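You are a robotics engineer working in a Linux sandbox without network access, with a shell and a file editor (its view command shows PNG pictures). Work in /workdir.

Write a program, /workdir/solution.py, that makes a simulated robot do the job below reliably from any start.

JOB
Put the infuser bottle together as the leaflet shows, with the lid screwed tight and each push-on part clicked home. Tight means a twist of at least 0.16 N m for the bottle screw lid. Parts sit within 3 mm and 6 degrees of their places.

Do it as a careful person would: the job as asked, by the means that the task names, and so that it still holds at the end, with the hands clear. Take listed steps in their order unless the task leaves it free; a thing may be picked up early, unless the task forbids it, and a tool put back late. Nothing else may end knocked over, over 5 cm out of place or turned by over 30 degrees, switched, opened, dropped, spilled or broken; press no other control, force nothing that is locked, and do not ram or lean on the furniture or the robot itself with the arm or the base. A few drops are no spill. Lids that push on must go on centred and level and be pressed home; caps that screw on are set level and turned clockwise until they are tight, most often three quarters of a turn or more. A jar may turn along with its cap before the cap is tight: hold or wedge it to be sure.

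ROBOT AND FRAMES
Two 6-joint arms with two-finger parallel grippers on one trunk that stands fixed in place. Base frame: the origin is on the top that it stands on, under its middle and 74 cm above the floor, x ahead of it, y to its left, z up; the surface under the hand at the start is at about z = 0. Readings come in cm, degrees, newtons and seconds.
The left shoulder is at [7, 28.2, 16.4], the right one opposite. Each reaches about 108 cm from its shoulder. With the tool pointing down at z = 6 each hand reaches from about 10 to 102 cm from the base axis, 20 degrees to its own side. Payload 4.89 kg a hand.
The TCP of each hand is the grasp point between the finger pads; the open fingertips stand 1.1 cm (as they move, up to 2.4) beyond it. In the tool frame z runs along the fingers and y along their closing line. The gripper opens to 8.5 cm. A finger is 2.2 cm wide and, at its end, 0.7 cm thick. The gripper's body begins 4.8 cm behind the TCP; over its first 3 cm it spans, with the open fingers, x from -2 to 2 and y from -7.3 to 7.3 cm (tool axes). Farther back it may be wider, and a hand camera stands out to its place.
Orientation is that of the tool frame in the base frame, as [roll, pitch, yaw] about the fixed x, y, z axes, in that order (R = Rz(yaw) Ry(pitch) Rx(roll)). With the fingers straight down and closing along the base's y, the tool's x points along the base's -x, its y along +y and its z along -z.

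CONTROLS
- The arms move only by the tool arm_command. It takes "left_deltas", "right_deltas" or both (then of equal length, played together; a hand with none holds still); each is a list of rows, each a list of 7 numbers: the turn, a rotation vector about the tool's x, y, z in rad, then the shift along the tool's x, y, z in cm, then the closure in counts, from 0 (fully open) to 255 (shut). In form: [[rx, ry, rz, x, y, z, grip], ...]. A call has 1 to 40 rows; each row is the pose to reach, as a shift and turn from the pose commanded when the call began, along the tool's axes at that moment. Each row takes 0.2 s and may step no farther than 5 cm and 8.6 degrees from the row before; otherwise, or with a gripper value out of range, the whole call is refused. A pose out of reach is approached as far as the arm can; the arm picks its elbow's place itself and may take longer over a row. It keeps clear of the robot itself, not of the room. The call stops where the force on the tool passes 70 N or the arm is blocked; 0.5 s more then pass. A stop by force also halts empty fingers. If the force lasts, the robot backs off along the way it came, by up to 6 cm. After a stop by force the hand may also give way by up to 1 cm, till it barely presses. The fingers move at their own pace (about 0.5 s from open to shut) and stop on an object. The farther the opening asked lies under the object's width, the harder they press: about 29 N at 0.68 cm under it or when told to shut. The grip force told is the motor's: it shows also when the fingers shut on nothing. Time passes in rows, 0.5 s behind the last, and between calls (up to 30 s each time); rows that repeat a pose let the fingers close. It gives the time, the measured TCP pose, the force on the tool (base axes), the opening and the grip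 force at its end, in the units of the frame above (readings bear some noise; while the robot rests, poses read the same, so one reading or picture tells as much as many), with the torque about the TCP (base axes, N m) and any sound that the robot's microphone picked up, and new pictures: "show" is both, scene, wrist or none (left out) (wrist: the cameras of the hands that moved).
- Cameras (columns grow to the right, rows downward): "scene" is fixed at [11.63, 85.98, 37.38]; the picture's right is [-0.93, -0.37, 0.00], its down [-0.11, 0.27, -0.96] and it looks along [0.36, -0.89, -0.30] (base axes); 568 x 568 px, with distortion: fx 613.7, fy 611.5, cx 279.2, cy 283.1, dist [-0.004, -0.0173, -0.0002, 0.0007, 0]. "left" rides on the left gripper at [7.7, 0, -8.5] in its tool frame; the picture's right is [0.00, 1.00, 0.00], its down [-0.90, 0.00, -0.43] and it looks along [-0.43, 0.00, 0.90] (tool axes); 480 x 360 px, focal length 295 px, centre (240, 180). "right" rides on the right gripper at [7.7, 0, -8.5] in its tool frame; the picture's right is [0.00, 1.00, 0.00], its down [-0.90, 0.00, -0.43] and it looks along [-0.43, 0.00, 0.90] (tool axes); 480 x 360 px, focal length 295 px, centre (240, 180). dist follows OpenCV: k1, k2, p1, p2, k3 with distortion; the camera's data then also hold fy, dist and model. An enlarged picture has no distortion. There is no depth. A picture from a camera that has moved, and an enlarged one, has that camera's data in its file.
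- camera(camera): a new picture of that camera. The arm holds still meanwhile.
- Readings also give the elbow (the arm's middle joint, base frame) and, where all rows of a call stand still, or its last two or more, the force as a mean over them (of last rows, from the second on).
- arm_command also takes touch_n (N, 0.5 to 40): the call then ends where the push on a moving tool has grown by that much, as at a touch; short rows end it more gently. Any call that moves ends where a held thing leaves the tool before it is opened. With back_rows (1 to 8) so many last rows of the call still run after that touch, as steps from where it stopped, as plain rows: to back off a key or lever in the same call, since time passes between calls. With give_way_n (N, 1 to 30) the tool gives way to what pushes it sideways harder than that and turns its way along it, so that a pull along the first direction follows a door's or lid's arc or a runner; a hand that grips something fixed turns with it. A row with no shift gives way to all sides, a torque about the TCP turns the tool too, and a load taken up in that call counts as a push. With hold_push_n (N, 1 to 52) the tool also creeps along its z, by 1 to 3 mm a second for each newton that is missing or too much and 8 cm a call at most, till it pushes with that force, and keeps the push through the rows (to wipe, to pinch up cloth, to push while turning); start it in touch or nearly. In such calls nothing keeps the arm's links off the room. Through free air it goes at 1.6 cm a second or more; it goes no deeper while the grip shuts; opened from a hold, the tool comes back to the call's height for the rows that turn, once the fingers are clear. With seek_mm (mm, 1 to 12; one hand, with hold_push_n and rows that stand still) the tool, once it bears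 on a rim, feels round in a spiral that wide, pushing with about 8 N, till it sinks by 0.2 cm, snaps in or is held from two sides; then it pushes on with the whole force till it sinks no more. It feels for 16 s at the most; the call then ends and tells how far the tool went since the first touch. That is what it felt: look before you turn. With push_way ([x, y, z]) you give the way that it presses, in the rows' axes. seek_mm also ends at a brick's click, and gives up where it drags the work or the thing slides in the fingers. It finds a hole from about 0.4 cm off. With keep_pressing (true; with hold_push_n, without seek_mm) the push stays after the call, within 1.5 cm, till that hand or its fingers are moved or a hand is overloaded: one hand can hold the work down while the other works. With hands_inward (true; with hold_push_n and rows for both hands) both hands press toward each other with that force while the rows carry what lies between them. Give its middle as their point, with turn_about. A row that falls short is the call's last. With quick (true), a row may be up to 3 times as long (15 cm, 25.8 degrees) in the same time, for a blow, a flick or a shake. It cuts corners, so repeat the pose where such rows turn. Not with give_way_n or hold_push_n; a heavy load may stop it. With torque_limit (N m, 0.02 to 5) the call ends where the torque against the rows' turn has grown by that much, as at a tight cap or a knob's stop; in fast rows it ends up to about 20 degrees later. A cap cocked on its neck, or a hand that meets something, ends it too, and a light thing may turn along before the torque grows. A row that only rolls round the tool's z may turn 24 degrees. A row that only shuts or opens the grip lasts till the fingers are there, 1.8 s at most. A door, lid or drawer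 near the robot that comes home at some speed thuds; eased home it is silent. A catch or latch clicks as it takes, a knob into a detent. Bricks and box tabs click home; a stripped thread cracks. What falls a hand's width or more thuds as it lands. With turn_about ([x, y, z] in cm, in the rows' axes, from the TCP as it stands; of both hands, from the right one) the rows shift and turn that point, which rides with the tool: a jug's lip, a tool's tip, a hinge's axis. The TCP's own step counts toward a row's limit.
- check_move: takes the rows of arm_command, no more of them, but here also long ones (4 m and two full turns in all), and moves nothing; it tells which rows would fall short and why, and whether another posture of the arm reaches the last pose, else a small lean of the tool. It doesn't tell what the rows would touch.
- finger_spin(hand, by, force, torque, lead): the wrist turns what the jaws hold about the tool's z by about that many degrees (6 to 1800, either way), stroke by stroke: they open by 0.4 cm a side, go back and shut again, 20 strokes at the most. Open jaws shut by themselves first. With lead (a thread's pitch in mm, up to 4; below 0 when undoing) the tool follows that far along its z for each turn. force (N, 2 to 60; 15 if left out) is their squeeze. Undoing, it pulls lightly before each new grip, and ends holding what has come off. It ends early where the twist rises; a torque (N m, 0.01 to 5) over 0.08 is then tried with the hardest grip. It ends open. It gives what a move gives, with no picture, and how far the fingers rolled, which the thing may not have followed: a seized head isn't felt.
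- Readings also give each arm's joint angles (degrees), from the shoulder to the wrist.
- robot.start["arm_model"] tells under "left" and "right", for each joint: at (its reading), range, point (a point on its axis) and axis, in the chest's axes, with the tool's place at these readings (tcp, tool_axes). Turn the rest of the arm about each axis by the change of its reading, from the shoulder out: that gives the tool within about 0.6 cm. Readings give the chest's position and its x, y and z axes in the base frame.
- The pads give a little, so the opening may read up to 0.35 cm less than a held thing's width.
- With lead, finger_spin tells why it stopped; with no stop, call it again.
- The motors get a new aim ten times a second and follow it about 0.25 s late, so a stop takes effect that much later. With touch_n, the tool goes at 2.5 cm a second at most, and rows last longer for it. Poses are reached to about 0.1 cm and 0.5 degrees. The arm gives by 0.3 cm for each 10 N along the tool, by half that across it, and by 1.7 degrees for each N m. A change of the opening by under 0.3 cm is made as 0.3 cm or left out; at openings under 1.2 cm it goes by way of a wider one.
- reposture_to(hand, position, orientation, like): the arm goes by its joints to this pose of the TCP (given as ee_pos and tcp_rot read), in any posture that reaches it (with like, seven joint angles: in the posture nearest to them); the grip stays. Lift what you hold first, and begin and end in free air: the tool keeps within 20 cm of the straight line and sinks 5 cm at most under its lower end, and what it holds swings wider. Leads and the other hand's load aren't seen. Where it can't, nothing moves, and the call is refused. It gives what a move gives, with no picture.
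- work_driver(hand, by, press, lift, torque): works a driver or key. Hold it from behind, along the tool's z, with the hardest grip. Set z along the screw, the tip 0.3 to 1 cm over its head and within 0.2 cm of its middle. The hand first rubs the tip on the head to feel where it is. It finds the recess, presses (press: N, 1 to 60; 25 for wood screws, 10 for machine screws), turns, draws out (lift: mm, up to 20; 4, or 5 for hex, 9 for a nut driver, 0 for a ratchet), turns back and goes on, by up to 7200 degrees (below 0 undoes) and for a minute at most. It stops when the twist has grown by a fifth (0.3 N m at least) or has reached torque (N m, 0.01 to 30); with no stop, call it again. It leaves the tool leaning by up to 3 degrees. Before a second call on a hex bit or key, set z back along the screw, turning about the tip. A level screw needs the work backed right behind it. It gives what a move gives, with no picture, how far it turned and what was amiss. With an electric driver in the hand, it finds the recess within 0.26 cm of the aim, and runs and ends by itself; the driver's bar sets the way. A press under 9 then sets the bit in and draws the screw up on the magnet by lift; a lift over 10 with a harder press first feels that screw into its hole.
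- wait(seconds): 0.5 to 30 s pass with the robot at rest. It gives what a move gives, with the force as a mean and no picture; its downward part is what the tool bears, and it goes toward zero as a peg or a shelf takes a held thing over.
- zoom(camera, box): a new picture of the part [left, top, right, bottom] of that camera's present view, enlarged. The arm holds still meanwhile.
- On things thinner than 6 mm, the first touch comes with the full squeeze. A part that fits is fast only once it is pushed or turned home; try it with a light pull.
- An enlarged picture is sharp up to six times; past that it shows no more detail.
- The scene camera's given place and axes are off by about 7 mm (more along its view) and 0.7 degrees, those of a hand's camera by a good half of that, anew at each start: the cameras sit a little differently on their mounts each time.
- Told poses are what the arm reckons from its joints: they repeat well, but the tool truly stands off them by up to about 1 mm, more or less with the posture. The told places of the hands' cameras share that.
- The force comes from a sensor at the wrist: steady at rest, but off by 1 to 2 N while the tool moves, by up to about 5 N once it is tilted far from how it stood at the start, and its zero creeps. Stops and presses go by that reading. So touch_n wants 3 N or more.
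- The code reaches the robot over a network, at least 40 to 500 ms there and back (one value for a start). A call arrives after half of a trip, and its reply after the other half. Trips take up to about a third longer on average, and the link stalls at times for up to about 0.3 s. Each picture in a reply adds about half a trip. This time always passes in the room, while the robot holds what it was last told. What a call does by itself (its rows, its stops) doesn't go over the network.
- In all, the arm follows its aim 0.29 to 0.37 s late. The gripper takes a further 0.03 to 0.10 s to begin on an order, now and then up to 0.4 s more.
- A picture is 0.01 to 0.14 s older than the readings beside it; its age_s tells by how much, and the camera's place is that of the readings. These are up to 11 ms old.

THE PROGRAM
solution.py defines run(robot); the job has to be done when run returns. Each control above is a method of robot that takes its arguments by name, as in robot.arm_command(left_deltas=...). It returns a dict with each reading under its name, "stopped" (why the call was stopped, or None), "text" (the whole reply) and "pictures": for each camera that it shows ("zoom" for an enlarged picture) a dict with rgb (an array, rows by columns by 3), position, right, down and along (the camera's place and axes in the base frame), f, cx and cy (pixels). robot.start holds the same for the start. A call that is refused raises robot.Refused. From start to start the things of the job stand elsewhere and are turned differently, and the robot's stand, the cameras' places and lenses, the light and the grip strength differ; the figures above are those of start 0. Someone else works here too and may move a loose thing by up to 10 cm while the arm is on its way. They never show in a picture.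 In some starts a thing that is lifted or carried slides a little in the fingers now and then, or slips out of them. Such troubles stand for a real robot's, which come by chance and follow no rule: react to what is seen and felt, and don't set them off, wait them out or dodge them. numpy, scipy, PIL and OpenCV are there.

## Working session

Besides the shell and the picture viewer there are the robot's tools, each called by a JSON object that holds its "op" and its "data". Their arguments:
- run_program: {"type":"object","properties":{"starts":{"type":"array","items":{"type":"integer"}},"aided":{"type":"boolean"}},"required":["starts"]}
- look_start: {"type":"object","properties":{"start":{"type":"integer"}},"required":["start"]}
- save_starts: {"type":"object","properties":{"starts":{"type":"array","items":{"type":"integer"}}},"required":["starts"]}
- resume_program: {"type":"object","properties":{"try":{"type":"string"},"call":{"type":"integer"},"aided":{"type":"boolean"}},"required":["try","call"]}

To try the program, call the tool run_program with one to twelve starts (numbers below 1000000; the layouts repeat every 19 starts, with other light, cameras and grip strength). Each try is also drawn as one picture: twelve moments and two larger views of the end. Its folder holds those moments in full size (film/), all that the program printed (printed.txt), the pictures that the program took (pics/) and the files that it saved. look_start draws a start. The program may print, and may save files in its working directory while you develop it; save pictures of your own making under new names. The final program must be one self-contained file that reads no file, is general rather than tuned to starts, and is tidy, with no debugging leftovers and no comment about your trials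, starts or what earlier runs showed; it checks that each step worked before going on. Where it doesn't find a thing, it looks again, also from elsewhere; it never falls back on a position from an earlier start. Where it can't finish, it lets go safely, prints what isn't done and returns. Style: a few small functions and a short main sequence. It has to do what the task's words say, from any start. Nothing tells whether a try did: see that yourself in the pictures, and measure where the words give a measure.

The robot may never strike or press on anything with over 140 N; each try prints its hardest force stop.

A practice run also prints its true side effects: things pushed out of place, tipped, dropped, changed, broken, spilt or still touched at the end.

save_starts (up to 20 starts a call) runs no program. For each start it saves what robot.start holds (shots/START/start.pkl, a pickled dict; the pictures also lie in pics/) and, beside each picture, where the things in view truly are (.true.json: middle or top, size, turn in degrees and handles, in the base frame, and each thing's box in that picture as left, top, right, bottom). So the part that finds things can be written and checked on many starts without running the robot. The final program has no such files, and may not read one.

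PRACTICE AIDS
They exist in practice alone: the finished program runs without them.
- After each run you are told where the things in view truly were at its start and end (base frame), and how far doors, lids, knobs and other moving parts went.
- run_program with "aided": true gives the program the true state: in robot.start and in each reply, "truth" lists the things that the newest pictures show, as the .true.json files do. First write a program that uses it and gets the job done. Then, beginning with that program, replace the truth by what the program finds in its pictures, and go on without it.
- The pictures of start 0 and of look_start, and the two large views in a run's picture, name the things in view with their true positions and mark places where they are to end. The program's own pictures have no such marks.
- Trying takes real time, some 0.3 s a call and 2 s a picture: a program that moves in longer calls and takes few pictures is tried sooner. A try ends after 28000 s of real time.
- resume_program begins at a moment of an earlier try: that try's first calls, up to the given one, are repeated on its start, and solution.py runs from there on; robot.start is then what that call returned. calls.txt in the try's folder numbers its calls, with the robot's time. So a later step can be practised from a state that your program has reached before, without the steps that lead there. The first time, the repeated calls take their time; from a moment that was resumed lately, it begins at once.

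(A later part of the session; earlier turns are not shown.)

```bash
cd /workdir && cat src/3_find.py src/4_arm.py
```

```text
def likeness(part, pose, view, reach):
    """How well the part's colour fills its outline and stops there, at the best place within reach of the pose."""
    cell = view.scale(pose.middle) * part.grain * 1.1
    centre, half, margin = view.project(pose.middle), 32, int(reach / part.grain / 1.1)
    dots = np.round((view.project(part.surface(pose)) - centre) / cell).astype(int)
    shape = np.zeros((2 * half + 1, 2 * half + 1), np.float32)
    shape[tuple(np.clip(dots + half, 0, 2 * half).T[::-1])] = 1
    rim = cv2.dilate(shape, np.ones((2 * max(2, int(0.3 / part.grain)) + 1,) * 2)) - shape
    steps = np.arange(-half - margin, half + margin + 1) * cell
    patch = cv2.remap(view.mask(part.colour), *np.float32(np.meshgrid(steps + centre[0], steps + centre[1])),
                      cv2.INTER_LINEAR)
    scores = cv2.matchTemplate(patch, shape / shape.sum() - rim / rim.sum(), cv2.TM_CCORR)
    _, score, _, spot = cv2.minMaxLoc(scores)
    return score, Pose(view.ground(centre + (np.array(spot) - margin) * cell, pose.middle[2]), pose.axis)


def guesses(part, views, rests, top):
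    """Resting poses in which the part would explain a patch of its colour, the likeliest first."""
    found = []
    for view in views:
        _, _, stats, centres = cv2.connectedComponentsWithStats(np.uint8(view.mask(part.colour)))
        for (*_, width, height, area), centre in zip(stats[1:], centres[1:]):
            spot = view.ground(centre, part.height / 2 + BOARD_TOP)
            scale = view.scale(spot)
            extent = max(width, height) / scale
            if area / scale ** 2 < 0.5 * part.radius * part.height or not part.size < extent < 6 * part.size + 8:
                continue
            if not top.could_hold(spot):
                continue
            for tilt, rise in rests:
                middle = view.ground(centre, top.height(spot) + rise)
                yaws = range(0, 360, 15 if part.size > 4 else 30) if 1 < tilt < 179 else [0]
                tries = [likeness(part, Pose(middle, heading(yaw, tilt)), view, 0.5 + max(extent / 2 - part.radius, 0))
                         for yaw in yaws]
                found += sorted(tries, key=lambda t: -t[0])[:4]
    distinct = []
    for score, pose in sorted(found, key=lambda t: -t[0]):
        if score > 0.3 and not any(np.linalg.norm(pose.middle - other.middle) < 1 and angle(pose.axis, other.axis) < 25
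                                   for other in distinct):
            distinct.append(pose)
    return distinct


def recognise(part, views, rests, top):
    """Gives the part the pose that explains the views best, and returns how well it does."""
    best = 0.0, None
    for guess in guesses(part, views, rests, top)[:8]:
        part.pose = guess
        showing = [view for view in views if view.shows(part.surface(part.pose)[::99]).mean() > 0.8]
        taken = [other for other in PARTS if other is not part and other.pose and other.colour == part.colour]
        if showing and not any(other.distance(part.pose.middle[None])[0] < 0 for other in taken):
            score = fit(part, showing, loosely(0.4, 0.4, 7 if 1 < part.pose.tilt < 179 else 3))
            score *= np.mean([likeness(part, part.pose, view, 0.3)[0] for view in showing])
            score /= 1 + ((part.pose.middle[2] - guess.middle[2]) / 0.8) ** 4
            best = max(best, (score, part.pose), key=lambda t: t[0])
    part.pose = best[1]
    return best[0]


def handle_direction(views):
    """The direction in which the carry loop's handle stands out."""
    bend = np.radians(np.arange(-90, 91, 15))
    centres = np.array([(x, 0, 0.1) for x in (3.1, 3.4, 3.7, 4) * 2 + (4.35,) * len(bend)])
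    outward = np.array([(0, 1, 0)] * 4 + [(0, -1, 0)] * 4 + [(np.cos(a), np.sin(a), 0) for a in bend])
    shape = np.vstack([centres + outward * radius for radius in (0.95, 1.25, 0.65, 1.55)])
    signs = np.repeat([1, 1, -1, -1], len(centres))
    yaws = np.arange(-180, 180, 0.5)
    points = np.vstack([shape @ (LOOP.pose.frame @ turn(UP * a)).T for a in np.radians(yaws)]) + LOOP.pose.middle
    votes = np.zeros(len(yaws))
    for view in views:
        purple = sample(view.mask('purple'), view.project(points).reshape(len(yaws), -1, 2))
        votes += (purple - 0.5) * view.shows(points).reshape(purple.shape) @ signs
    return yaws[np.argmax(gaussian_filter1d(votes, 3, mode='wrap'))]


def coverage(views, points, colour):
    """For each point of a grid, the share of the views that show it in which it has this colour."""
    shown = np.array([view.shows(points.reshape(-1, 3)).reshape(points.shape[:2]) for view in views])
    found = np.array([sample(view.mask(colour), view.project(points)) for view in views])
    return (shown * found).sum(axis=0) / np.maximum(shown.sum(axis=0), 1)


class Worktop:
    """The board, the low fittings on it, and the leaflet, tumblers and wall round it."""

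    def __init__(self, views):
        x, y = np.meshgrid(np.arange(6, 62, 0.25), np.arange(-60, 60, 0.25), indexing='ij')
        points = np.dstack([x, y, np.full(x.shape, BOARD_TOP)])
        wood = coverage(views, points, 'wood')
        board = cv2.boxFilter(coverage(views, points, 'grey') - wood, -1, (305, 121), borderType=cv2.BORDER_CONSTANT)
        self.centre = points.reshape(-1, 3)[np.argmax(board), :2]
        self.fittings = points[(wood > 0.45) & (self.beyond(points).T < -1)]
        across = points[:1] * [0, 1, 0] + [self.centre[0] + 20.5, 0, 4.3]
        page = coverage(views, across, 'grey') - coverage(views, across, 'wood')
        self.leaflet = y[0, np.argmax(cv2.boxFilter(page, -1, (169, 1), borderType=cv2.BORDER_CONSTANT))]

    def beyond(self, points):
        """How far the points lie outside the board's outline."""
        return outside(*(np.abs(points[..., :2] - self.centre) - [15, 38]).T)

    def height(self, point):
        return BOARD_TOP if self.beyond(point) < 0 else 0.0

    def distance(self, points):
        """How far the points are above the top, and how far from the leaflet, the tumblers and the wall."""
        ahead, aside, z = points[:, 0] - self.centre[0], np.abs(points[:, 1] - self.centre[1]), points[:, 2]
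        leaflet = outside((17.6 - ahead) * 0.83 + z * 0.56, np.abs(points[:, 1] - self.leaflet) - 22.5, z - 26.5)
        tumblers = outside(17 - ahead, 42 - aside, z - 9.5)
        below = np.minimum(z, outside(self.beyond(points), z - BOARD_TOP))
        return below, np.min([leaflet, tumblers, 37 - ahead], axis=0)

    def could_hold(self, point):
        ahead, aside = point[0] - self.centre[0], abs(point[1] - self.centre[1])
        beside_leaflet = abs(point[1] - self.leaflet) > 21 and aside < 43
        return point[0] > 0 and ahead < 36 and aside < 65 and (ahead < 17.6 or beside_leaflet)


# ---------------------------------------------------------------- moving

JOINTS = [0, 1, 3, 4, 5, 6]


def hand_balls(width):
    """Balls (x, y, z, radius) in the tool's frame that make up the hand at this opening."""
    tip, half = fingertip(width), width / 2
    side = [(x, half + 0.35, tip - 0.35, 0.35) for x in (-0.75, 0, 0.75)]
    side += [(x, half + 0.65, tip - back, 0.75) for x in (-0.4, 0.4) for back in (1.3, 2.3, 3.3)]
    side += [(0, half + 1.2, tip - 4.3, 1.4), (0, half + 2.3, tip - 5.2, 1.4), (0, 1.8, -7, 2),
             (0, 4.2 + half / 2, -5.4 - half / 5, 1.5), (0, 5.2 + half / 5, -6.4 - half / 2, 1.6),
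             (7.75, 1.1, -10.15, 2.3), (5, 0, -11.5, 2), (-4.1, 0.8, -10.3, 2.1)]
    return np.vstack([side, np.multiply(side, [1, -1, 1, 1]), [(0, 0, z, 3.9) for z in range(-9, -24, -3)]])


class Arm:
    """An arm with its gripper and camera, and the part that it holds."""

    def __init__(self, robot, side):
        start, model = robot.start, robot.start['arm_model'][side]
        chest, origin = np.array(start['chest axes']), start['chest position']
        self.robot, self.side, self.sign = robot, side, 1 if side == 'left' else -1
        self.zero, self.limits, points, axes = (np.array(model[k])[JOINTS] for k in ('at', 'range', 'point', 'axis'))
        self.points, self.axes = points @ chest + origin, unit(axes @ chest)
        self.tcp, self.tool = model['tcp'] @ chest + origin, (model['tool_axes'] @ chest).T
        self.limits[[2, 4], 0], self.limits[2, 1] = 10, 160
        self.load, self.held, self.steadying, self.clicks = None, None, False, 0
        self.home = np.array([44, 42 * self.sign, 30])
        self.parked = self.balls(self.inverse(self.home, pointing(0)), 8.5)
        self.read(start)
        camera = start['pictures'][side]
        self.opening, self.f, self.eye = self.width, camera['f'], (camera['position'] - self.p) @ self.R
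        self.lens = self.R.T @ np.column_stack([camera[key] for key in ('right', 'down', 'along')])

    def read(self, reply):
        self.p, self.joints, self.width, self.moment = (
            np.array(reply[f'{self.side}_{key}']) for key in ('ee_pos', 'joint angles', 'width', 'moment'))
        self.R = Rotation.from_euler('xyz', reply[f'{self.side}_tcp_rot'], degrees=True).as_matrix()
        self.joints, self.stopped = self.joints[JOINTS], reply['stopped']
        self.roll = -self.sign * self.joints[5]
        self.clicks += 'snap' in str(reply.get('heard'))
        if self.load:
            self.load.pose = self.held.moved(self.R, self.p)

    def hold(self, part):
        """Notes that the part, where it is now, moves with the hand."""
        self.load, self.held = part, part.pose.moved(self.R.T, -self.p @ self.R)

    def lose_load(self):
        part, self.load = self.load, None
        part.pose = None
        raise Trouble(f'the {part.name} slipped out of the fingers')

    def forward(self, joints):
        """The tool's pose, and the joints' points and axes, at these joint angles."""
        R, shift, points, axes = np.eye(3), np.zeros(3), [], []
        for point, axis, change in zip(self.points, self.axes, np.radians(joints - self.zero)):
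            points.append(R @ point + shift)
            axes.append(R @ axis)
            R = R @ turn(axis * change)
            shift = points[-1] - R @ point
        return R @ self.tcp + shift, R @ self.tool, np.array(points), np.array(axes)

    def inverse(self, p, R):
        """The joint angles for this pose of the tool, or None."""
        wrist = (p - 24 * R[:, 2] - self.points[0])[:2]
        swivel = -self.sign * azimuth(wrist) - np.degrees(np.arcsin(min(13.3 / np.linalg.norm(wrist), 1)))
        joints = np.array([swivel, 0, 100, 100, 90, 0])
        for _ in range(30):
            now, axes_now, points, axes = self.forward(joints)
            error = np.r_[(p - now) / 30, rotation_vector(R @ axes_now.T)]
            if np.abs(error).max() < 1e-3:
                joints[5] = wrapped(joints[5])
                within = (joints > self.limits[:, 0] + 2) & (joints < self.limits[:, 1] - 2)
                return joints if within.all() and abs(joints[0] - swivel) < 25 else None
            jacobian = np.hstack([np.cross(axes, now - points) / 30, axes])
            change = np.linalg.solve(jacobian @ jacobian.T + 1e-4 * np.eye(6), jacobian @ error)
            joints += np.degrees(change) * min(1, 0.6 / np.abs(change).max())
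        return None

    def through(self, stops):
        """Joint angles a row apart that lead through the stops; none if a stop is out of reach."""
        if any(joints is None for joints in stops):
            return []
        path = []
        for a, b in zip(stops, stops[1:]):
            places = [self.forward(joints)[0] for joints in np.linspace(a, b, 9)]
            turned = np.linalg.norm((b - a) @ self.forward((a + b) / 2)[3])
            rows = max(2 * np.linalg.norm(np.diff(places, axis=0), axis=1).max(), turned / 6, *np.abs(b - a) / 6)
            path += list(np.linspace(a, b, int(rows + 0.9) + 1)[1:])
        return path or stops[-1:]

    def hand(self, p, R, width):
        """The balls of the hand and the points of its load, with the tool in this pose."""
        balls = hand_balls(width)
        if self.load:
            balls = np.vstack([balls, np.pad(self.load.surface(self.held)[::37], ((0, 0), (0, 1)))])
        return np.column_stack([balls[:, :3] @ R.T + p, balls[:, 3]])

    def balls(self, joints, width):
        """The balls of the hand, its load and the arm's links at these joint angles."""
        p, R, points, _ = self.forward(joints)
        bends = [points[0] - 8 * UP, *points[:2], points[2] + points[1] - points[0], *points[2:]]
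        links = np.vstack([np.linspace(a, b, int(np.linalg.norm(b - a) / 5) + 2) for a, b in zip(bends, bends[1:])])
        return np.vstack([self.hand(p, R, width), np.pad(links, ((0, 0), (0, 1)), constant_values=5.5)])

    def rows(self, poses):
        grip = int(np.clip(round(255 * (1 - self.opening / 8.5)), 0, 255))
        rows, last = [], np.zeros(3)
        for p, R in poses:
            short = rotation_vector(self.R.T @ R)
            last = min(short, short - 2 * np.pi * unit(short + 1e-9), key=lambda v: np.linalg.norm(v - last))
            rows.append([*last.tolist(), *((p - self.p) @ self.R).tolist(), grip])
        return {f'{self.side}_deltas': rows}

    def allows(self, poses):
        """Whether the robot can take the tool through these poses."""
        reply = self.robot.check_move(**self.rows(poses[::-1][::len(poses) // 20 + 1][::-1]))
        return not reply.get(f'{self.side} hand would fall short')

    def follow(self, poses, **options):
        """Takes the tool through the poses; tells why, if it was stopped on the way."""
        for start in range(0, len(poses), 40):
            try:
                self.read(self.robot.arm_command(**self.rows(poses[start:start + 40]), **options))
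            except self.robot.Refused as refusal:
                raise Trouble(f'a move of the {self.side} arm was refused: {refusal}')
            if self.load not in (None, RING) and self.width < self.opening + 0.12:
                self.lose_load()
            if self.stopped:
                break
        return self.stopped

    def line(self, p, R, step=3.0):
        shift, rotation = p - self.p, rotation_vector(R @ self.R.T)
        count = int(max(np.linalg.norm(shift) / step, np.degrees(np.linalg.norm(rotation)) / 7)) + 1
        return [(self.p + shift * k, turn(rotation * k) @ self.R) for k in np.linspace(0, 1, count + 1)[1:]]

    def go(self, p, R):
        """Moves straight to the pose and settles exactly there."""
        for _ in range(3):
            self.follow(self.line(p, R) + [(p, R)])
            if np.linalg.norm(self.p - p) < 0.04:
                return
        if np.linalg.norm(self.p - p) > 0.5:
            raise Trouble(f'the {self.side} arm was held up: {self.stopped}')

    def feel(self, p, step, force=4):
        """Moves toward the point until the tool touches something; tells by how much it fell short."""
        self.follow(self.line(p, self.R, step), touch_n=force)
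        return np.linalg.norm(p - self.p)

    def back_off(self, distance):
        self.go(self.p - self.R[:, 2] * distance, self.R)

    def lift(self, distance):
        self.go(self.p + UP * distance, self.R)

    def stay(self, rows, **options):
        self.follow([(self.p, self.R)] * rows, **options)

    def grip(self, *openings):
        for self.opening in openings:
            self.stay(3)

    def view(self, point=None, size=0.0):
        """A picture from this hand's camera: all of it, or enlarged to show so much round the point."""
        centre, half = np.array([240, 180]), 180
        if size:
            seen = ((point - self.p) @ self.R - self.eye) @ self.lens
            half = np.clip(self.f * size / max(seen[2], 1), 30, 180)
            centre = centre + self.f * seen[:2] / max(seen[2], 1)
        size = np.array([half * 8 / 3, half * 2])
        corner = np.clip(centre - size / 2, 0, [480, 360] - size)
        reply = self.robot.zoom(camera=self.side, box=[int(v) for v in (*corner, *corner + size)])
        return View(self, reply['pictures']['zoom'])
```

```bash
cd /workdir && cat src/5_bench.py
```

```text
class Bench:
    """Both arms, what stands round them, and the parts that are on the bottle so far."""

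    def __init__(self, robot):
        self.arms, self.top, self.bottle = [Arm(robot, 'left'), Arm(robot, 'right')], None, [BOOT]
        self.random = np.random.default_rng(0)

    def other(self, arm):
        return self.arms[arm is self.arms[0]]

    def nearer(self, point):
        """The arm on the point's side, with the other one out of its way."""
        arm = self.arms[int(point[1] < 0)]
        self.park(self.other(arm))
        return arm

    def clearance(self, arm, joints, width, touch=(), alone=False):
        """The room that the arm has at these joint angles; alone, with the other arm parked.

        The fingers may touch the given parts, and their tips and the load may come close to the top.
        """
        if joints is None:
            return -np.inf
        balls, other = arm.balls(joints, width), self.other(arm)
        points, radii = balls[:, :3], balls[:, 3]
        others = other.parked if alone else other.balls(other.joints, other.width)
        gaps = [(cdist(points, others[:, :3]) - others[:, 3]).min(axis=1)]
        gaps += [part.distance(points) + 99 * (part in touch) * (radii < 1.6)
                 for part in PARTS if part.pose and part is not arm.load]
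        if self.top:
            below, around = self.top.distance(points)
            gaps += [around, radii + (below - radii) * np.where(radii < 1, 10, 1)]
        return (np.min(gaps, axis=0) - radii).min()

    def route(self, arm, p, R):
        """Poses that lead to this one well clear of everything, or None."""
        last, width = arm.inverse(p, R), max(arm.width, arm.opening)
        if last is None:
            return None
        needed = min(1.7, *(self.clearance(arm, joints, width) for joints in (arm.joints, last))) - 0.2
        heights = (0, 12, 17, 22, 27, 33)[int(np.linalg.norm(p - arm.p) > 12):]
        for retreat, height in product((0, 7), heights):
            ends = [(q - S[:, 2] * retreat, S) for q, S in ((arm.p, arm.R), (p, R))]
            raised = [(q + UP * max(0, height - (arm.hand(q, S, width) @ [0, 0, 1, -1]).min()), S) for q, S in ends]
            path = arm.through([arm.joints, *(arm.inverse(*pose) for pose in (ends[0], *raised, ends[1])), last])
            if path and all(self.clearance(arm, joints, width) > needed for joints in path):
                poses = [arm.forward(joints)[:2] for joints in path[:-1]] + [(p, R)]
                return poses if arm.allows(poses) else None
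        return None

    def travel(self, arm, p, R):
        """Takes the tool to the pose if there is a clear way; tells whether there was."""
        for _ in range(3):
            poses = self.route(arm, p, R)
            if poses is None:
                return False
            if not arm.follow(poses + [(p, R)]):
                return True
        raise Trouble(f'the {arm.side} arm was held up: {arm.stopped}')

    def park(self, arm):
        places = arm.home + np.array([[0, 0, 0], [-4, -6 * arm.sign, 4], [2, 6 * arm.sign, 8]])
        if np.linalg.norm(arm.p - arm.home) > 2 and not any(self.travel(arm, p, pointing(0)) for p in places):
            raise Trouble(f'the {arm.side} arm has no clear way back')

    def view_from(self, arm, p, R, point, size):
        """A view of the point with the tool in this pose; None if it can't go there."""
        if self.clearance(arm, arm.inverse(p, R), arm.opening) > 1.5 and self.travel(arm, p, R):
            return arm.view(point, size)
        return None

    def look(self, arm, point, R, direction, distance, size=0.0):
        """A view of the point from so far, along a direction in the tool's frame; None if the hand can't go there."""
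        p = point - R @ (unit(np.array(direction, float)) * distance + arm.eye)
        return self.view_from(arm, p, R, point, size)

    def look_round(self, arm, part, p, R, count):
        """So many views of the part from beside this pose of the tool, and one from the pose, where the tool stays."""
        tall = part.pose.tilt < 25 and part.height > 4 * part.radius
        subject = (part.at(part.height - 1), part.radius + 1.8) if tall else (part.pose.middle, part.size + 1)
        shifts = ([-6, 0, -2], [-2, 6, -2], [-2, -6, -2], [3, 0, -5])
        views = first(count, (self.view_from(arm, p + R @ shift, R, *subject) for shift in shifts))
        if not self.travel(arm, p, R):
            raise Trouble(f'the {arm.side} arm has no clear way to the {part.name}')
        return views + [arm.view(*subject)]

    def survey(self, stations):
        """Wide views from both hands, at stations (x, y toward the hand's side, lean)."""
        views = []
        for arm in self.arms:
            self.park(self.other(arm))
            arm.grip(8.5)
            views += [arm.view() for x, y, lean in stations
                      if self.travel(arm, np.array([x, y * arm.sign, 33]), pointing(0, lean))]
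        self.park(arm)
        return views

    def calibrate(self, arm):
        """Finds how the arm's camera sits from views of the boot; tells whether that worked."""
        before = arm.eye, arm.lens, BOOT.pose
        self.park(self.other(arm))
        views = [self.look(arm, BOOT.pose.middle, pointing(yaw * arm.sign), [-back, side, 1], distance, 4.5)
                 for yaw, back, side, distance in ((-100, .2, .35, 22), (-100, .6, -.35, 36), (0, .2, 0, 38),
                                                   (0, .6, 0, 24), (50, .2, -.35, 22), (50, .6, .25, 25))]
        agreed = [fit_mount(arm, [view for view in views if view]) for _ in range(3)][-1]
        if not agreed:
            arm.eye, arm.lens, BOOT.pose = before
        return agreed
```

```bash
cd /workdir && sed -n 1,300p src/6_steps.py
```

```text
# ---------------------------------------------------------------- finding

RAIL_HEIGHT = 0.75
NEAR_STATIONS = ((39, 33, 0), (39, 11, 0), (31, 11, -20), (33, 33, -20))
FAR_STATIONS = ((42, 52, 0), (32, 52, -15), (48, 22, 0), (30, 0, -30), (30, 22, -30))


def identify(bench, part, views, margin=0.7):
    """Finds the part in the views, taking it to stand unless it lies by that margin; tells whether they show it."""
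    standing, *lying = [rest for rest in part.rests() if rest[0] < 179 or part not in (SLEEVE, LOOP, RING)]
    kinds = [([standing], 1), (lying, margin)]
    if part in (LOOP, STRAINER, RING):
        kinds.append(([(0, standing[1] + RAIL_HEIGHT)], 1))
    results = [(recognise(part, views, rests, bench.top), weight, part.pose) for rests, weight in kinds]
    score, _, pose = max(results, key=lambda result: result[0] * result[1])
    part.pose = pose if score > 0.12 else None
    if part is LOOP and part.pose:
        part.yaw = handle_direction(views)
    return part.pose is not None


def look_again(bench, part, close):
    """Looks from two sides at where the part was, closely or widely; tells whether it may still be there."""
    last, arm = part.pose, bench.nearer(part.pose.middle)
    distance, size = (17 + 1.5 * part.size, 1.2 * part.size + 1.5) if close else (42, 0)
    arm.opening = 8.5
    views = first(2, (bench.look(arm, last.middle, pointing(azimuth(last.axis) + yaw), [-0.4, 0, 1], distance, size)
                      for yaw in (90, 270, 45, 225, 135, 315, 0, 180)))
    found = identify(bench, part, views, 0.85 if close else 0.7)
    part.pose = part.pose or last
    return found or not views


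def search(bench, part):
    """Looks for a part round about where it was, and then everywhere; tells whether it was found."""
    if part.pose and look_again(bench, part, close=False) and look_again(bench, part, close=True):
        return True
    for stations in (NEAR_STATIONS, FAR_STATIONS):
        if identify(bench, part, bench.survey(stations)) and look_again(bench, part, close=True):
            return True
    part.pose = None
    return False


def find(bench, part):
    if not search(bench, part):
        raise Trouble(f'the {part.name} is not to be seen')


def take_stock(bench):
    """Finds the board and the parts, and how the cameras sit on the hands."""
    views = bench.survey(NEAR_STATIONS)
    bench.top = Worktop(views)
    for part in (BOOT, BODY):
        if not identify(bench, part, views):
            find(bench, part)
    for arm in bench.arms[::-1]:
        if not bench.calibrate(arm):
            find(bench, BOOT)
            if not bench.calibrate(arm):
                raise Trouble(f'the views of the {arm.side} camera do not agree')
    for part in PARTS[1:]:
        identify(bench, part, views)


# ---------------------------------------------------------------- handling

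HANDLE_YAW = -90


class Step:
    """How a part is held and where it goes. Heights count from the part's foot, seat and rim from the boot's.

    guide: the part on the bottle that it is centred on; tips, width, aside: the usual grip, from above;
    flanks: heights for a grip that leans; rim: the height that the fingertips can't pass when it is to drop in;
    enter, squeeze, release: the fingers' openings; press: their opening for pressing on its top.
    """

    def __init__(self, part, guide, seat, tips, width, flanks=None, aside=0.0, rim=None, clicks=False,
                 enter=None, squeeze=None, release=None, press=0.0):
        self.part, self.guide, self.seat, self.tips, self.width = part, guide, seat, tips, width
        self.flanks, self.aside, self.rim, self.clicks = flanks or [part.height / 2], aside, rim, clicks
        self.enter, self.squeeze = enter or width + 1.2, squeeze or [max(width - 1, 0)]
        self.release, self.press = release or [width + 0.8], press
        self.lean = 30 if part is LOOP else 8


STEPS = [
    Step(BODY, BOOT, seat=0.4, tips=13.4, width=4.45, flanks=[10.5, 11.3, 9, 7.5, 14.2, 5.5], clicks=True, press=3.4),
    Step(SLEEVE, BODY, seat=2.4, tips=3.7, width=0.57, aside=2.72, rim=15.4, press=5.35),
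    Step(LOOP, BODY, seat=13.1, tips=0.08, width=5.6, flanks=[0.45], press=4.7),
    Step(BASKET, LOOP, seat=6.9, tips=8.85, width=3.63, flanks=[5.3, 4, 2.5], press=2.8),
    Step(STICK, BASKET, seat=7.3, tips=7.15, width=2.2, flanks=[5, 6.5, 3.5], rim=16.7,
         squeeze=[2.5, 1.75], release=[2.35]),
    Step(STOPPER, STICK, seat=14.46, tips=1.4, width=1.17, flanks=[0.68], rim=16.6, clicks=True,
         squeeze=[1.5, 0.85], release=[1.7]),
    Step(STRAINER, BASKET, seat=16.1, tips=1.05, width=0.99, flanks=[0.66], clicks=True),
    Step(RING, STRAINER, seat=15.7, tips=0.15, width=1.95, rim=16.9, enter=1.25, squeeze=[1.95], release=[1.3],
         press=3.85),
    Step(LID, STRAINER, seat=13.9, tips=2.3, width=5.55, press=3.0),
    Step(SPOUT, LID, seat=18.0, tips=1.4, width=1.41, flanks=[2.3], clicks=True),
    Step(CAP, SPOUT, seat=18.86, tips=1.3, width=2.3, clicks=True),
]


class Grasp:
    """A way to take a part where it is: with this arm, the hand's yaw against the part, its lean, and a height."""

    def __init__(self, step, arm, yaw, lean, height):
        part, pose = step.part, step.part.pose
        self.arm, self.style, self.usual = arm, (yaw, lean, height), pose.tilt < 25 and abs(lean) < step.lean
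        R = pointing(yaw + (azimuth(-pose.axis) if 25 <= pose.tilt < 165 else part.yaw), lean)
        if pose.tilt < 25 and abs(lean) < 5:
            R = pose.frame @ R
            self.width, self.enter, self.squeeze = step.width, step.enter, step.squeeze
            tips = part.at(step.tips) + R[:, 1] * step.aside
        else:
            self.width = part.girth(height)
            self.enter, self.squeeze = self.width + 1.1, [self.width - (0.5 if part.size < 2 else 1)]
            room = part.at(height)[2] - part.surface(pose)[:, 2].min() - 0.1
            sine, cosine = abs(R[2, 0]) + 1e-6, -R[2, 2]
            depth = min(0.15 * self.width + 0.08, room / (sine + cosine))
            raised = max(0, 1.1 - (room - depth * cosine) / sine)
            tips = part.at(height) + R[:, 2] * depth + R[:, 0] * np.sign(R[2, 0]) * raised
        self.p, self.R = tips - R[:, 2] * fingertip(self.width), R
        self.above = self.p + R[:, 2] * min(((part.surface(pose) - self.p) @ R[:, 2]).min() - 5, -3)


def grasp_styles(step):
    """Lists of (yaw, lean, height, drawback) for the part as it lies, from the best kind to the last resort."""
    part, tilt, heights = step.part, step.part.pose.tilt, step.flanks
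    if tilt >= 165:
        return [[(yaw, lean, heights[0], 0) for yaw, lean in product(range(0, 360, 30), (-55, -45, -30))]]
    if tilt >= 25:
        return [[(yaw, lean * side, height, abs(tilt - lean - 45) / 10 + 0.4 * abs(height - heights[0]))
                 for (yaw, side), lean, height in product(((0, 1), (180, -1)), leans, heights)]
                for leans in ((62, 54, 45, 35, 25, 12, 0), (-15, -30, -45))]
    yaws = [yaw for yaw in range(0, 360, 15) if part is not LOOP or abs(wrapped(2 * yaw)) <= 90]
    return [[(yaw, lean, heights[0], 0) for yaw, lean in product(yaws, {slant, -slant})]
            for slant in (0, 4, 15, 25, 35, 45)]


def plan_grasp(bench, step):
    """The way to take the part that leaves most room."""
    part, refused = step.part, Counter()
    for styles in grasp_styles(step):
        options = []
        for (*style, drawback), arm in product(styles, bench.arms):
            grasp = Grasp(step, arm, *style)
            stops = [arm.inverse(p, grasp.R) for p in np.linspace(grasp.p, grasp.above, 3)]
            if part is LOOP and grasp.usual:
                stops.append(arm.inverse(BODY.at(22), turn(UP * np.radians(HANDLE_YAW - part.yaw)) @ grasp.R))
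            room = min(bench.clearance(arm, joints, grasp.enter, [part], alone=True) for joints in stops)
            if room > 0.05:
                strain = np.abs(stops[0] - [25, 15, 115, 130, 90, 0]).max() / 60
                options.append((drawback + strain - 4 * min(room, 1.5) + 0.3 * bench.random.random(), grasp))
        for _, grasp in sorted(options, key=lambda option: option[0]):
            arm, kind = grasp.arm, (grasp.arm, grasp.style[1])
            if refused[kind] < 6:
                bench.park(bench.other(arm))
                arm.opening = grasp.enter
                poses = bench.route(arm, grasp.above, grasp.R)
                if poses and arm.allows(poses + [(grasp.p + grasp.R[:, 2] * 0.3, grasp.R)]):
                    return grasp
                refused[kind] += 1
    raise Trouble(f'no hand can get at the {part.name}')


def approach(bench, step):
    """Brings a hand over the part, sees exactly where the part is, and returns the way to take it."""
    part = step.part
    if not part.pose:
        find(bench, part)
    elif part.pose.tilt >= 25:
        look_again(bench, part, close=True)
    for _ in range(4):
        grasp, expected = plan_grasp(bench, step), part.pose
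        views = bench.look_round(grasp.arm, part, grasp.above, grasp.R, 1)
        refit(part, views, loosely(0.4, 0.3, 6), loosely(0.6, 0.8, 6))
        if fit(part, views[-1:], loosely(0.03, 0.03, 0.3)) < 0.2:
            part.pose = expected
            find(bench, part)
        elif np.linalg.norm(part.pose.middle - expected.middle) < 1.2 and angle(part.pose.axis, expected.axis) < 12:
            fit(part, views, loosely(0.1, 0.1, 2))
            if part.pose.tilt < 4:
                part.pose = Pose(part.pose.middle)
                fit(part, views, loosely(0.1, 0.1, 0))
            return Grasp(step, grasp.arm, *grasp.style)
    raise Trouble(f'the {part.name} is not where it seemed to be')


def pick(part, grasp):
    """Closes the hand on the part and lifts it."""
    arm = grasp.arm
    arm.go(grasp.above + grasp.R[:, 2] * 2, grasp.R)
    if arm.feel(grasp.p, 0.4) < 0.25:
        arm.go(grasp.p, grasp.R)
        arm.grip(*grasp.squeeze)
        if abs(arm.width - grasp.width) < 0.3:
            arm.hold(part)
            arm.lift(4)
            return
        arm.grip(grasp.enter)
    arm.go(grasp.above, grasp.R)
    raise Trouble(f'the fingers missed the {part.name}')


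def check_load(arm):
    """Sees how the part sits in the fingers, where it may have slid, and returns the view."""
    part, pose, (x, y, z) = arm.load, arm.load.pose, arm.R.T
    view = arm.view(pose.middle, 6 if part is LOOP else part.size + 1)
    pivot = np.cross(y, pose.middle - arm.p - z * (fingertip(arm.width) - 0.4))
    doubt = np.array([[*0.06 * x, 0, 0, 0], [*0.15 * z, 0, 0, 0], [*0.03 * pivot, *0.03 * y]])
    score, seen = refit(part, [view], *([*doubt * scale, [*0.05 * y, 0, 0, 0]] for scale in (1, 4))), part.pose
    if score < 0.15 and part is RING:
        arm.lose_load()
    slid = score > 0.15 and (np.linalg.norm(seen.middle - pose.middle) > 0.2 or angle(seen.axis, pose.axis) > 2.5)
    part.pose = seen if slid else pose
    arm.hold(part)
    return view


def placing(arm, pose, yaw=0.0):
    """The tool's pose that puts the held part in that pose, turned by yaw from how the hand stands."""
    R = turn(UP * np.radians(yaw)) @ swing(arm.load.pose.axis, pose.axis) @ arm.R
    return pose.middle - R @ arm.held.middle, R


def free_spots(bench, part):
    """Places on the board with room round them, the nearer ones first."""
    x, y = np.meshgrid(np.arange(-11, 9, 2), np.arange(-33, 34, 3))
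    spots = np.column_stack([x.ravel(), y.ravel(), 0 * x.ravel()]) + [*bench.top.centre, BOARD_TOP]
    gaps = [other.distance(spots) - 3 - 5 * (other is BOOT) for other in PARTS if other.pose and other is not part]
    room = np.min(gaps + [cdist(spots, bench.top.fittings).min(axis=1), spots[:, 0] - 24], axis=0) - part.radius
    return spots[np.argsort(np.linalg.norm(spots - part.pose.middle, axis=1) / 10 - np.minimum(room, 4))][:12]


def put_down(bench, arm):
    """Sets the held part on a free spot of the board, as nearly upright as the grip allows."""
    part = arm.load
    tipping = np.degrees(np.arctan2(part.section[:2, 0].max(), part.height / 2))
    lying = [tilt for tilt, _ in part.rests() if tilt > 25]
    for tilt, side in product([0, 0.3 * tipping, 0.6 * tipping, *lying], (90, -90)):
        axis = heading(azimuth(arm.R[:, 1]) + side, tilt)
        z, radius = arm.hand(*placing(arm, Pose([0, 0, 0], axis)), arm.width)[:, 2:].T
        rise = 0.1 - (z - radius)[radius < 1].min()
        if (z - radius)[radius >= 1].min() + rise < 0.9:
            continue
        for spot in free_spots(bench, part):
            goals = [placing(arm, Pose(spot + UP * rise, axis), yaw) for yaw in range(0, 360, 20)]
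            rooms = [min(bench.clearance(arm, arm.inverse(p + shift, R), arm.width + 1.4)
                         for shift in (UP, -5 * R[:, 2])) for p, R in goals]
            p, R = goals[np.argmax(rooms)]
            if max(rooms) > 1 and bench.travel(arm, p + UP * 1.5, R):
                return set_down(arm, Pose(spot + UP * rise, part.pose.axis), upright=tilt < tipping)
    raise Trouble(f'there is no room to put the {part.name} down')


def set_down(arm, pose, upright):
    part = arm.load
    check_load(arm)
    p, R = placing(arm, pose)
    arm.go(p + UP * 0.8, R)
    arm.feel(p - UP * 0.6, 0.1)
    let_go(arm, *([1.3] if part is RING and arm.width < 3 else arm.width + np.array([-0.1, 0.3, 1.4])))
    arm.back_off(min(part.height, 4) + 2)
    if upright:
        part.pose = Pose([*part.pose.middle[:2], BOARD_TOP + part.height / 2])
    if part is LOOP:
        part.yaw = handle_direction([arm.view(part.pose.middle, 6.5)])


def let_go(arm, *openings):
    arm.load = None
    arm.grip(*openings)


# ---------------------------------------------------------------- assembling


def seat_of(step):
    """The pose that the part has on the bottle."""
    return Pose([*step.guide.pose.middle[:2], BOARD_TOP + step.seat + step.part.height / 2])


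def bottle_top(bench):
    return max(part.at(part.height)[2] for part in bench.bottle)


def move_bottle(bench, marker, before):
    """Notes that the bottle stands where this one of its parts was seen, not where that was before."""
    shift, marker.pose = (marker.pose.middle - before.middle) * [1, 1, 0], before
    for part in bench.bottle:
        part.pose = Pose(part.pose.middle + shift)


def locate_bottle(bench, guide, views):
    """Sees exactly where the bottle stands, by one of its parts."""
```

```bash
cd /workdir && sed -n 300,600p src/6_steps.py
```

```text
    """Sees exactly where the bottle stands, by one of its parts."""
    before = guide.pose
    refit(guide, views, loosely(0.12, 0.05, 0), loosely(0.4, 0.05, 0))
    if fit(guide, views, loosely(0.06, 0.05, 0)) < 0.2:
        guide.pose = before
        raise Trouble('the bottle is not where it was')
    move_bottle(bench, guide, before)


def find_bottle(bench, views):
    """Finds the bottle in wide views, if it no longer stands where it stood."""
    marker = [part for part in bench.bottle if part in (BOOT, SLEEVE, LID)][-1]
    before = marker.pose
    stays = max([likeness(marker, before, view, 0.4)[0] for view in views if view.shows(before.middle[None])] + [0])
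    if stays > 0.25 or recognise(marker, views, [(0, before.middle[2] - BOARD_TOP)], bench.top) < 0.12:
        marker.pose = before
    move_bottle(bench, marker, before)


def carry_over(bench, arm, step):
    """Brings the held part over the bottle, upright and centred."""
    part, seat, options = step.part, seat_of(step), []
    lift = UP * (bottle_top(bench) + 2.2 - part.at(0, seat)[2])
    for yaw in [HANDLE_YAW - part.yaw] if part is LOOP else range(-180, 180, 15):
        p, R = placing(arm, seat, yaw)
        joints = arm.inverse(p + lift, R)
        if bench.clearance(arm, joints, arm.width) > 0.5:
            options.append((abs(joints[5] - (150 * arm.sign if part is LID else arm.joints[5])), p + lift, R))
    if not options:
        raise Trouble(f'there is no room over the bottle for the {part.name}')
    _, p, R = min(options, key=lambda option: option[0])
    locate_bottle(bench, step.guide, bench.look_round(arm, step.guide, p, R, 2))
    view = check_load(arm)
    if angle(-arm.R[:, 2], part.pose.axis) > step.lean:
        raise Trouble(f'the {part.name} has turned in the fingers')
    amiss = wrapped(HANDLE_YAW - handle_direction([view])) if part is LOOP else 0
    p, R = placing(arm, seat_of(step), amiss if abs(amiss) < 20 else 0)
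    arm.go(p + lift - UP * 1.2, R)


def lower(arm, step):
    """Feels the held part down into its place, trying a little aside if it catches on an edge."""
    start, R = arm.p, arm.R
    end = placing(arm, seat_of(step))[0] + UP * (0.8 if step.part is LID else 0)
    if step.rim:
        end[2] = BOARD_TOP + step.rim + fingertip(arm.width)
    for distance, yaw in [(0, 0), *product([0.08], range(0, 360, 90)), *product([0.16], range(30, 390, 60))]:
        target = end + distance * heading(yaw)
        arm.go(np.array([*target[:2], arm.p[2]]), R)
        arm.feel(target - UP * (0 if step.part is STICK else 0.15), 0.15)
        if step.part is LID and arm.p[2] > end[2] + 0.32:
            arm.stay(8, hold_push_n=6, seek_mm=3)
        if arm.p[2] < end[2] + 0.32:
            if step.rim:
                arm.go(np.array([*target[:2], arm.p[2] + 0.03]), R)
            return
        arm.lift(0.9)
    arm.go(start + UP, R)
    raise Trouble(f'the {step.part.name} does not go in')


def push(arm, forces):
    """Presses harder and harder until something clicks."""
    clicks = arm.clicks
    for force in forces:
        arm.stay(8, hold_push_n=force, push_way=(-arm.R[2]).tolist())
        if arm.clicks > clicks:
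            return


def press(bench, arm, step):
    """Presses on the part's top with the fingertips."""
    top = step.part.at(step.part.height, seat_of(step)) + UP * fingertip(step.press)
    R = swing(arm.R[:, 2], -UP) @ arm.R
    arm.go(np.array([*arm.p[:2], max(top[2], arm.p[2]) + 1.5]), arm.R)
    arm.grip(step.press)
    arm.go(np.array([*top[:2], arm.p[2]]), R)
    arm.feel(top - UP * 0.3, 0.15)
    push(arm, (14, 22, 30, 36) if step.clicks else (8,))


def reach_round(bench, arm, point, lean, spot, way):
    """Leans the open hand toward the bottle, where a way (in, down) takes this spot of the tool to the point."""
    for yaw in (135, 125, 145, 155, 115, 170, 100, 190, 80):
        R = pointing(180 - yaw * arm.sign, -lean)
        p = point - R @ spot
        start = p - R[:, 2] * way[0] + UP * way[1]
        if bench.clearance(arm, arm.inverse(p, R), arm.opening, [*bench.bottle, SLEEVE]) > 0.5:
            if bench.travel(arm, start, R):
                return p
    raise Trouble(f'the {arm.side} hand has no room beside the bottle')


def stroke_down(bench, arm, step):
    """Strokes the sleeve down the body with the lower corners of the fingers."""
    arm.grip(step.press)
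    top = SLEEVE.at(SLEEVE.height, seat_of(step))
    arm.feel(reach_round(bench, arm, top, 55, [-1.1, 0, fingertip(step.press)], (0, 11)), 0.5, force=15)
    arm.grip(8.5)
    arm.back_off(7)


def hold_bottle(bench, arm):
    """Grips the bottle from the side, between the sleeve and the loop."""
    arm.opening = 8.5
    p = reach_round(bench, arm, BODY.at(9.1), 84, [0, 0, 0], (8, 0))
    arm.steadying = True
    if arm.feel(p, 0.4) < 0.3:
        arm.grip(6.5, 5.8, 5.3, 4.0)
    if abs(arm.width - 5.15) > 0.3:
        raise Trouble('the bottle could not be held')


def release_bottle(arm):
    arm.grip(5.0, 5.6, 8.5)
    arm.back_off(8)
    arm.steadying = False


def twist(arm, degrees, step, **options):
    """Turns the hand clockwise about the lid's axis."""
    axis = LID.pose.middle
    turns = [turn(-UP * a) for a in np.radians(np.linspace(0, degrees, int(abs(degrees) / step) + 2)[1:])]
    return arm.follow([(axis + T @ (arm.p - axis), T @ arm.R) for T in turns], **options)


def screw_tight(arm, step):
    """Turns the lid, a wrist's sweep at a time and slowly once it is snug, until it takes 0.3 N m."""
    arm.stay(4, hold_push_n=6)
    slack = arm.moment[2]
    for _ in range(40):
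        if arm.roll > 164:
            let_go(arm, 6.6)
            twist(arm, -165 - arm.roll, 8)
            arm.grip(*step.squeeze)
            arm.hold(LID)
            arm.stay(4, hold_push_n=6)
        elif arm.stopped or arm.moment[2] - slack > 0.12:
            twist(arm, 4, 2, hold_push_n=6)
        else:
            twist(arm, min(120, 168 - arm.roll), 8, hold_push_n=6, torque_limit=0.15)
        if arm.moment[2] - slack > 0.3:
            if LID.pose.middle[2] < seat_of(step).middle[2] + 0.35:
                return
            break
    arm.read(arm.robot.finger_spin(hand=arm.side, by=-900, force=25, lead=-4))
    arm.grip(*step.squeeze)
    arm.lift(4)
    raise Trouble('the lid does not screw down tight')


def rise_clear(bench, arm, step):
    arm.lift(max(bottle_top(bench), BOARD_TOP + step.seat + step.part.height) + 5.5 - arm.p[2])


def is_seated(bench, arm, step):
    """Looks whether the part sits in its place; it keeps the pose in which it is seen on the bottle."""
    part = step.part
    part.pose = seat = seat_of(step)
    rise_clear(bench, arm, step)
    arm.opening = 8.5
    views = bench.look_round(arm, part, np.array([*seat.middle[:2], arm.p[2]]), swing(arm.R[:, 2], -UP) @ arm.R, 1)
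    if refit(part, views, loosely(0.2, 0.2, 3), loosely(0.3, 1, 6)) < 0.17:
        part.pose = None
        return False
    miss = part.pose.middle - seat.middle
    return abs(miss[2]) < 0.25 and np.linalg.norm(miss) < 0.7 and part.pose.tilt < 5


def settle(bench, arm, step, clicks):
    """Tells whether the part is home, heard to click or seen in its place, after pressing on it if need be."""
    for presses in range(3):
        if presses:
            (stroke_down if step.part is SLEEVE else press)(bench, arm, step)
        if arm.clicks > clicks or (presses or not step.clicks) and is_seated(bench, arm, step):
            return True
    return False


def mount(bench, step):
    """Puts the part on the bottle, or else somewhere better to take it from; tells whether it is on."""
    part, grasp = step.part, approach(bench, step)
    arm = grasp.arm
    pick(part, grasp)
    if not grasp.usual:
        put_down(bench, arm)
        return False
    if part is LID:
        bench.park(arm)
        hold_bottle(bench, bench.other(arm))
    carry_over(bench, arm, step)
    clicks = arm.clicks
    lower(arm, step)
    if part is LID:
        screw_tight(arm, step)
    elif step.clicks and not step.rim and arm.clicks == clicks:
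        push(arm, (14, 22))
    let_go(arm, *step.release)
    if part is not LID and not settle(bench, arm, step, clicks):
        raise Trouble(f'the {part.name} does not sit right')
    rise_clear(bench, arm, step)
    free_hands(bench)
    return True


def free_hands(bench):
    for arm in bench.arms:
        if arm.steadying:
            release_bottle(arm)
    for arm in bench.arms:
        if arm.load:
            put_down(bench, arm)


def recover(bench, step):
    """Frees the hands and looks anew where everything is; tells whether the part has fallen into its place."""
    free_hands(bench)
    views = bench.survey(NEAR_STATIONS)
    find_bottle(bench, views)
    for part in PARTS[len(bench.bottle):]:
        identify(bench, part, views)
    if search(bench, step.part):
        return False
    arm = bench.nearer(BOOT.pose.middle)
    if not bench.travel(arm, BOOT.at(32), pointing(0)):
        raise Trouble(f'the {arm.side} arm has no clear way to the bottle')
    seated = settle(bench, arm, step, arm.clicks)
    rise_clear(bench, arm, step)
    return seated


def complete(bench, step):
    """Keeps at a step until its part is on the bottle."""
    action = mount
    for _ in range(10):
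        try:
            if action(bench, step):
                seat = seat_of(step)
                step.part.pose = Pose([*(step.part.pose or seat).middle[:2], seat.middle[2]])
                bench.bottle.append(step.part)
                return
            action = mount
        except Trouble as trouble:
            print(trouble)
            action = recover
    raise Trouble(f'the {step.part.name} could not be fitted')


def withdraw(bench):
    """Lets go of everything and takes both hands away."""
    for action, subject in ((free_hands, bench), *((bench.park, arm) for arm in bench.arms)):
        try:
            action(subject)
        except Trouble as trouble:
            print(trouble)


def run(robot):
    bench = Bench(robot)
    try:
        take_stock(bench)
        for step in STEPS:
            complete(bench, step)
        print('the bottle is assembled')
    except Trouble as trouble:
        print(f'{trouble}; not done:', ', '.join(part.name for part in PARTS if part not in bench.bottle))
    withdraw(bench)
```

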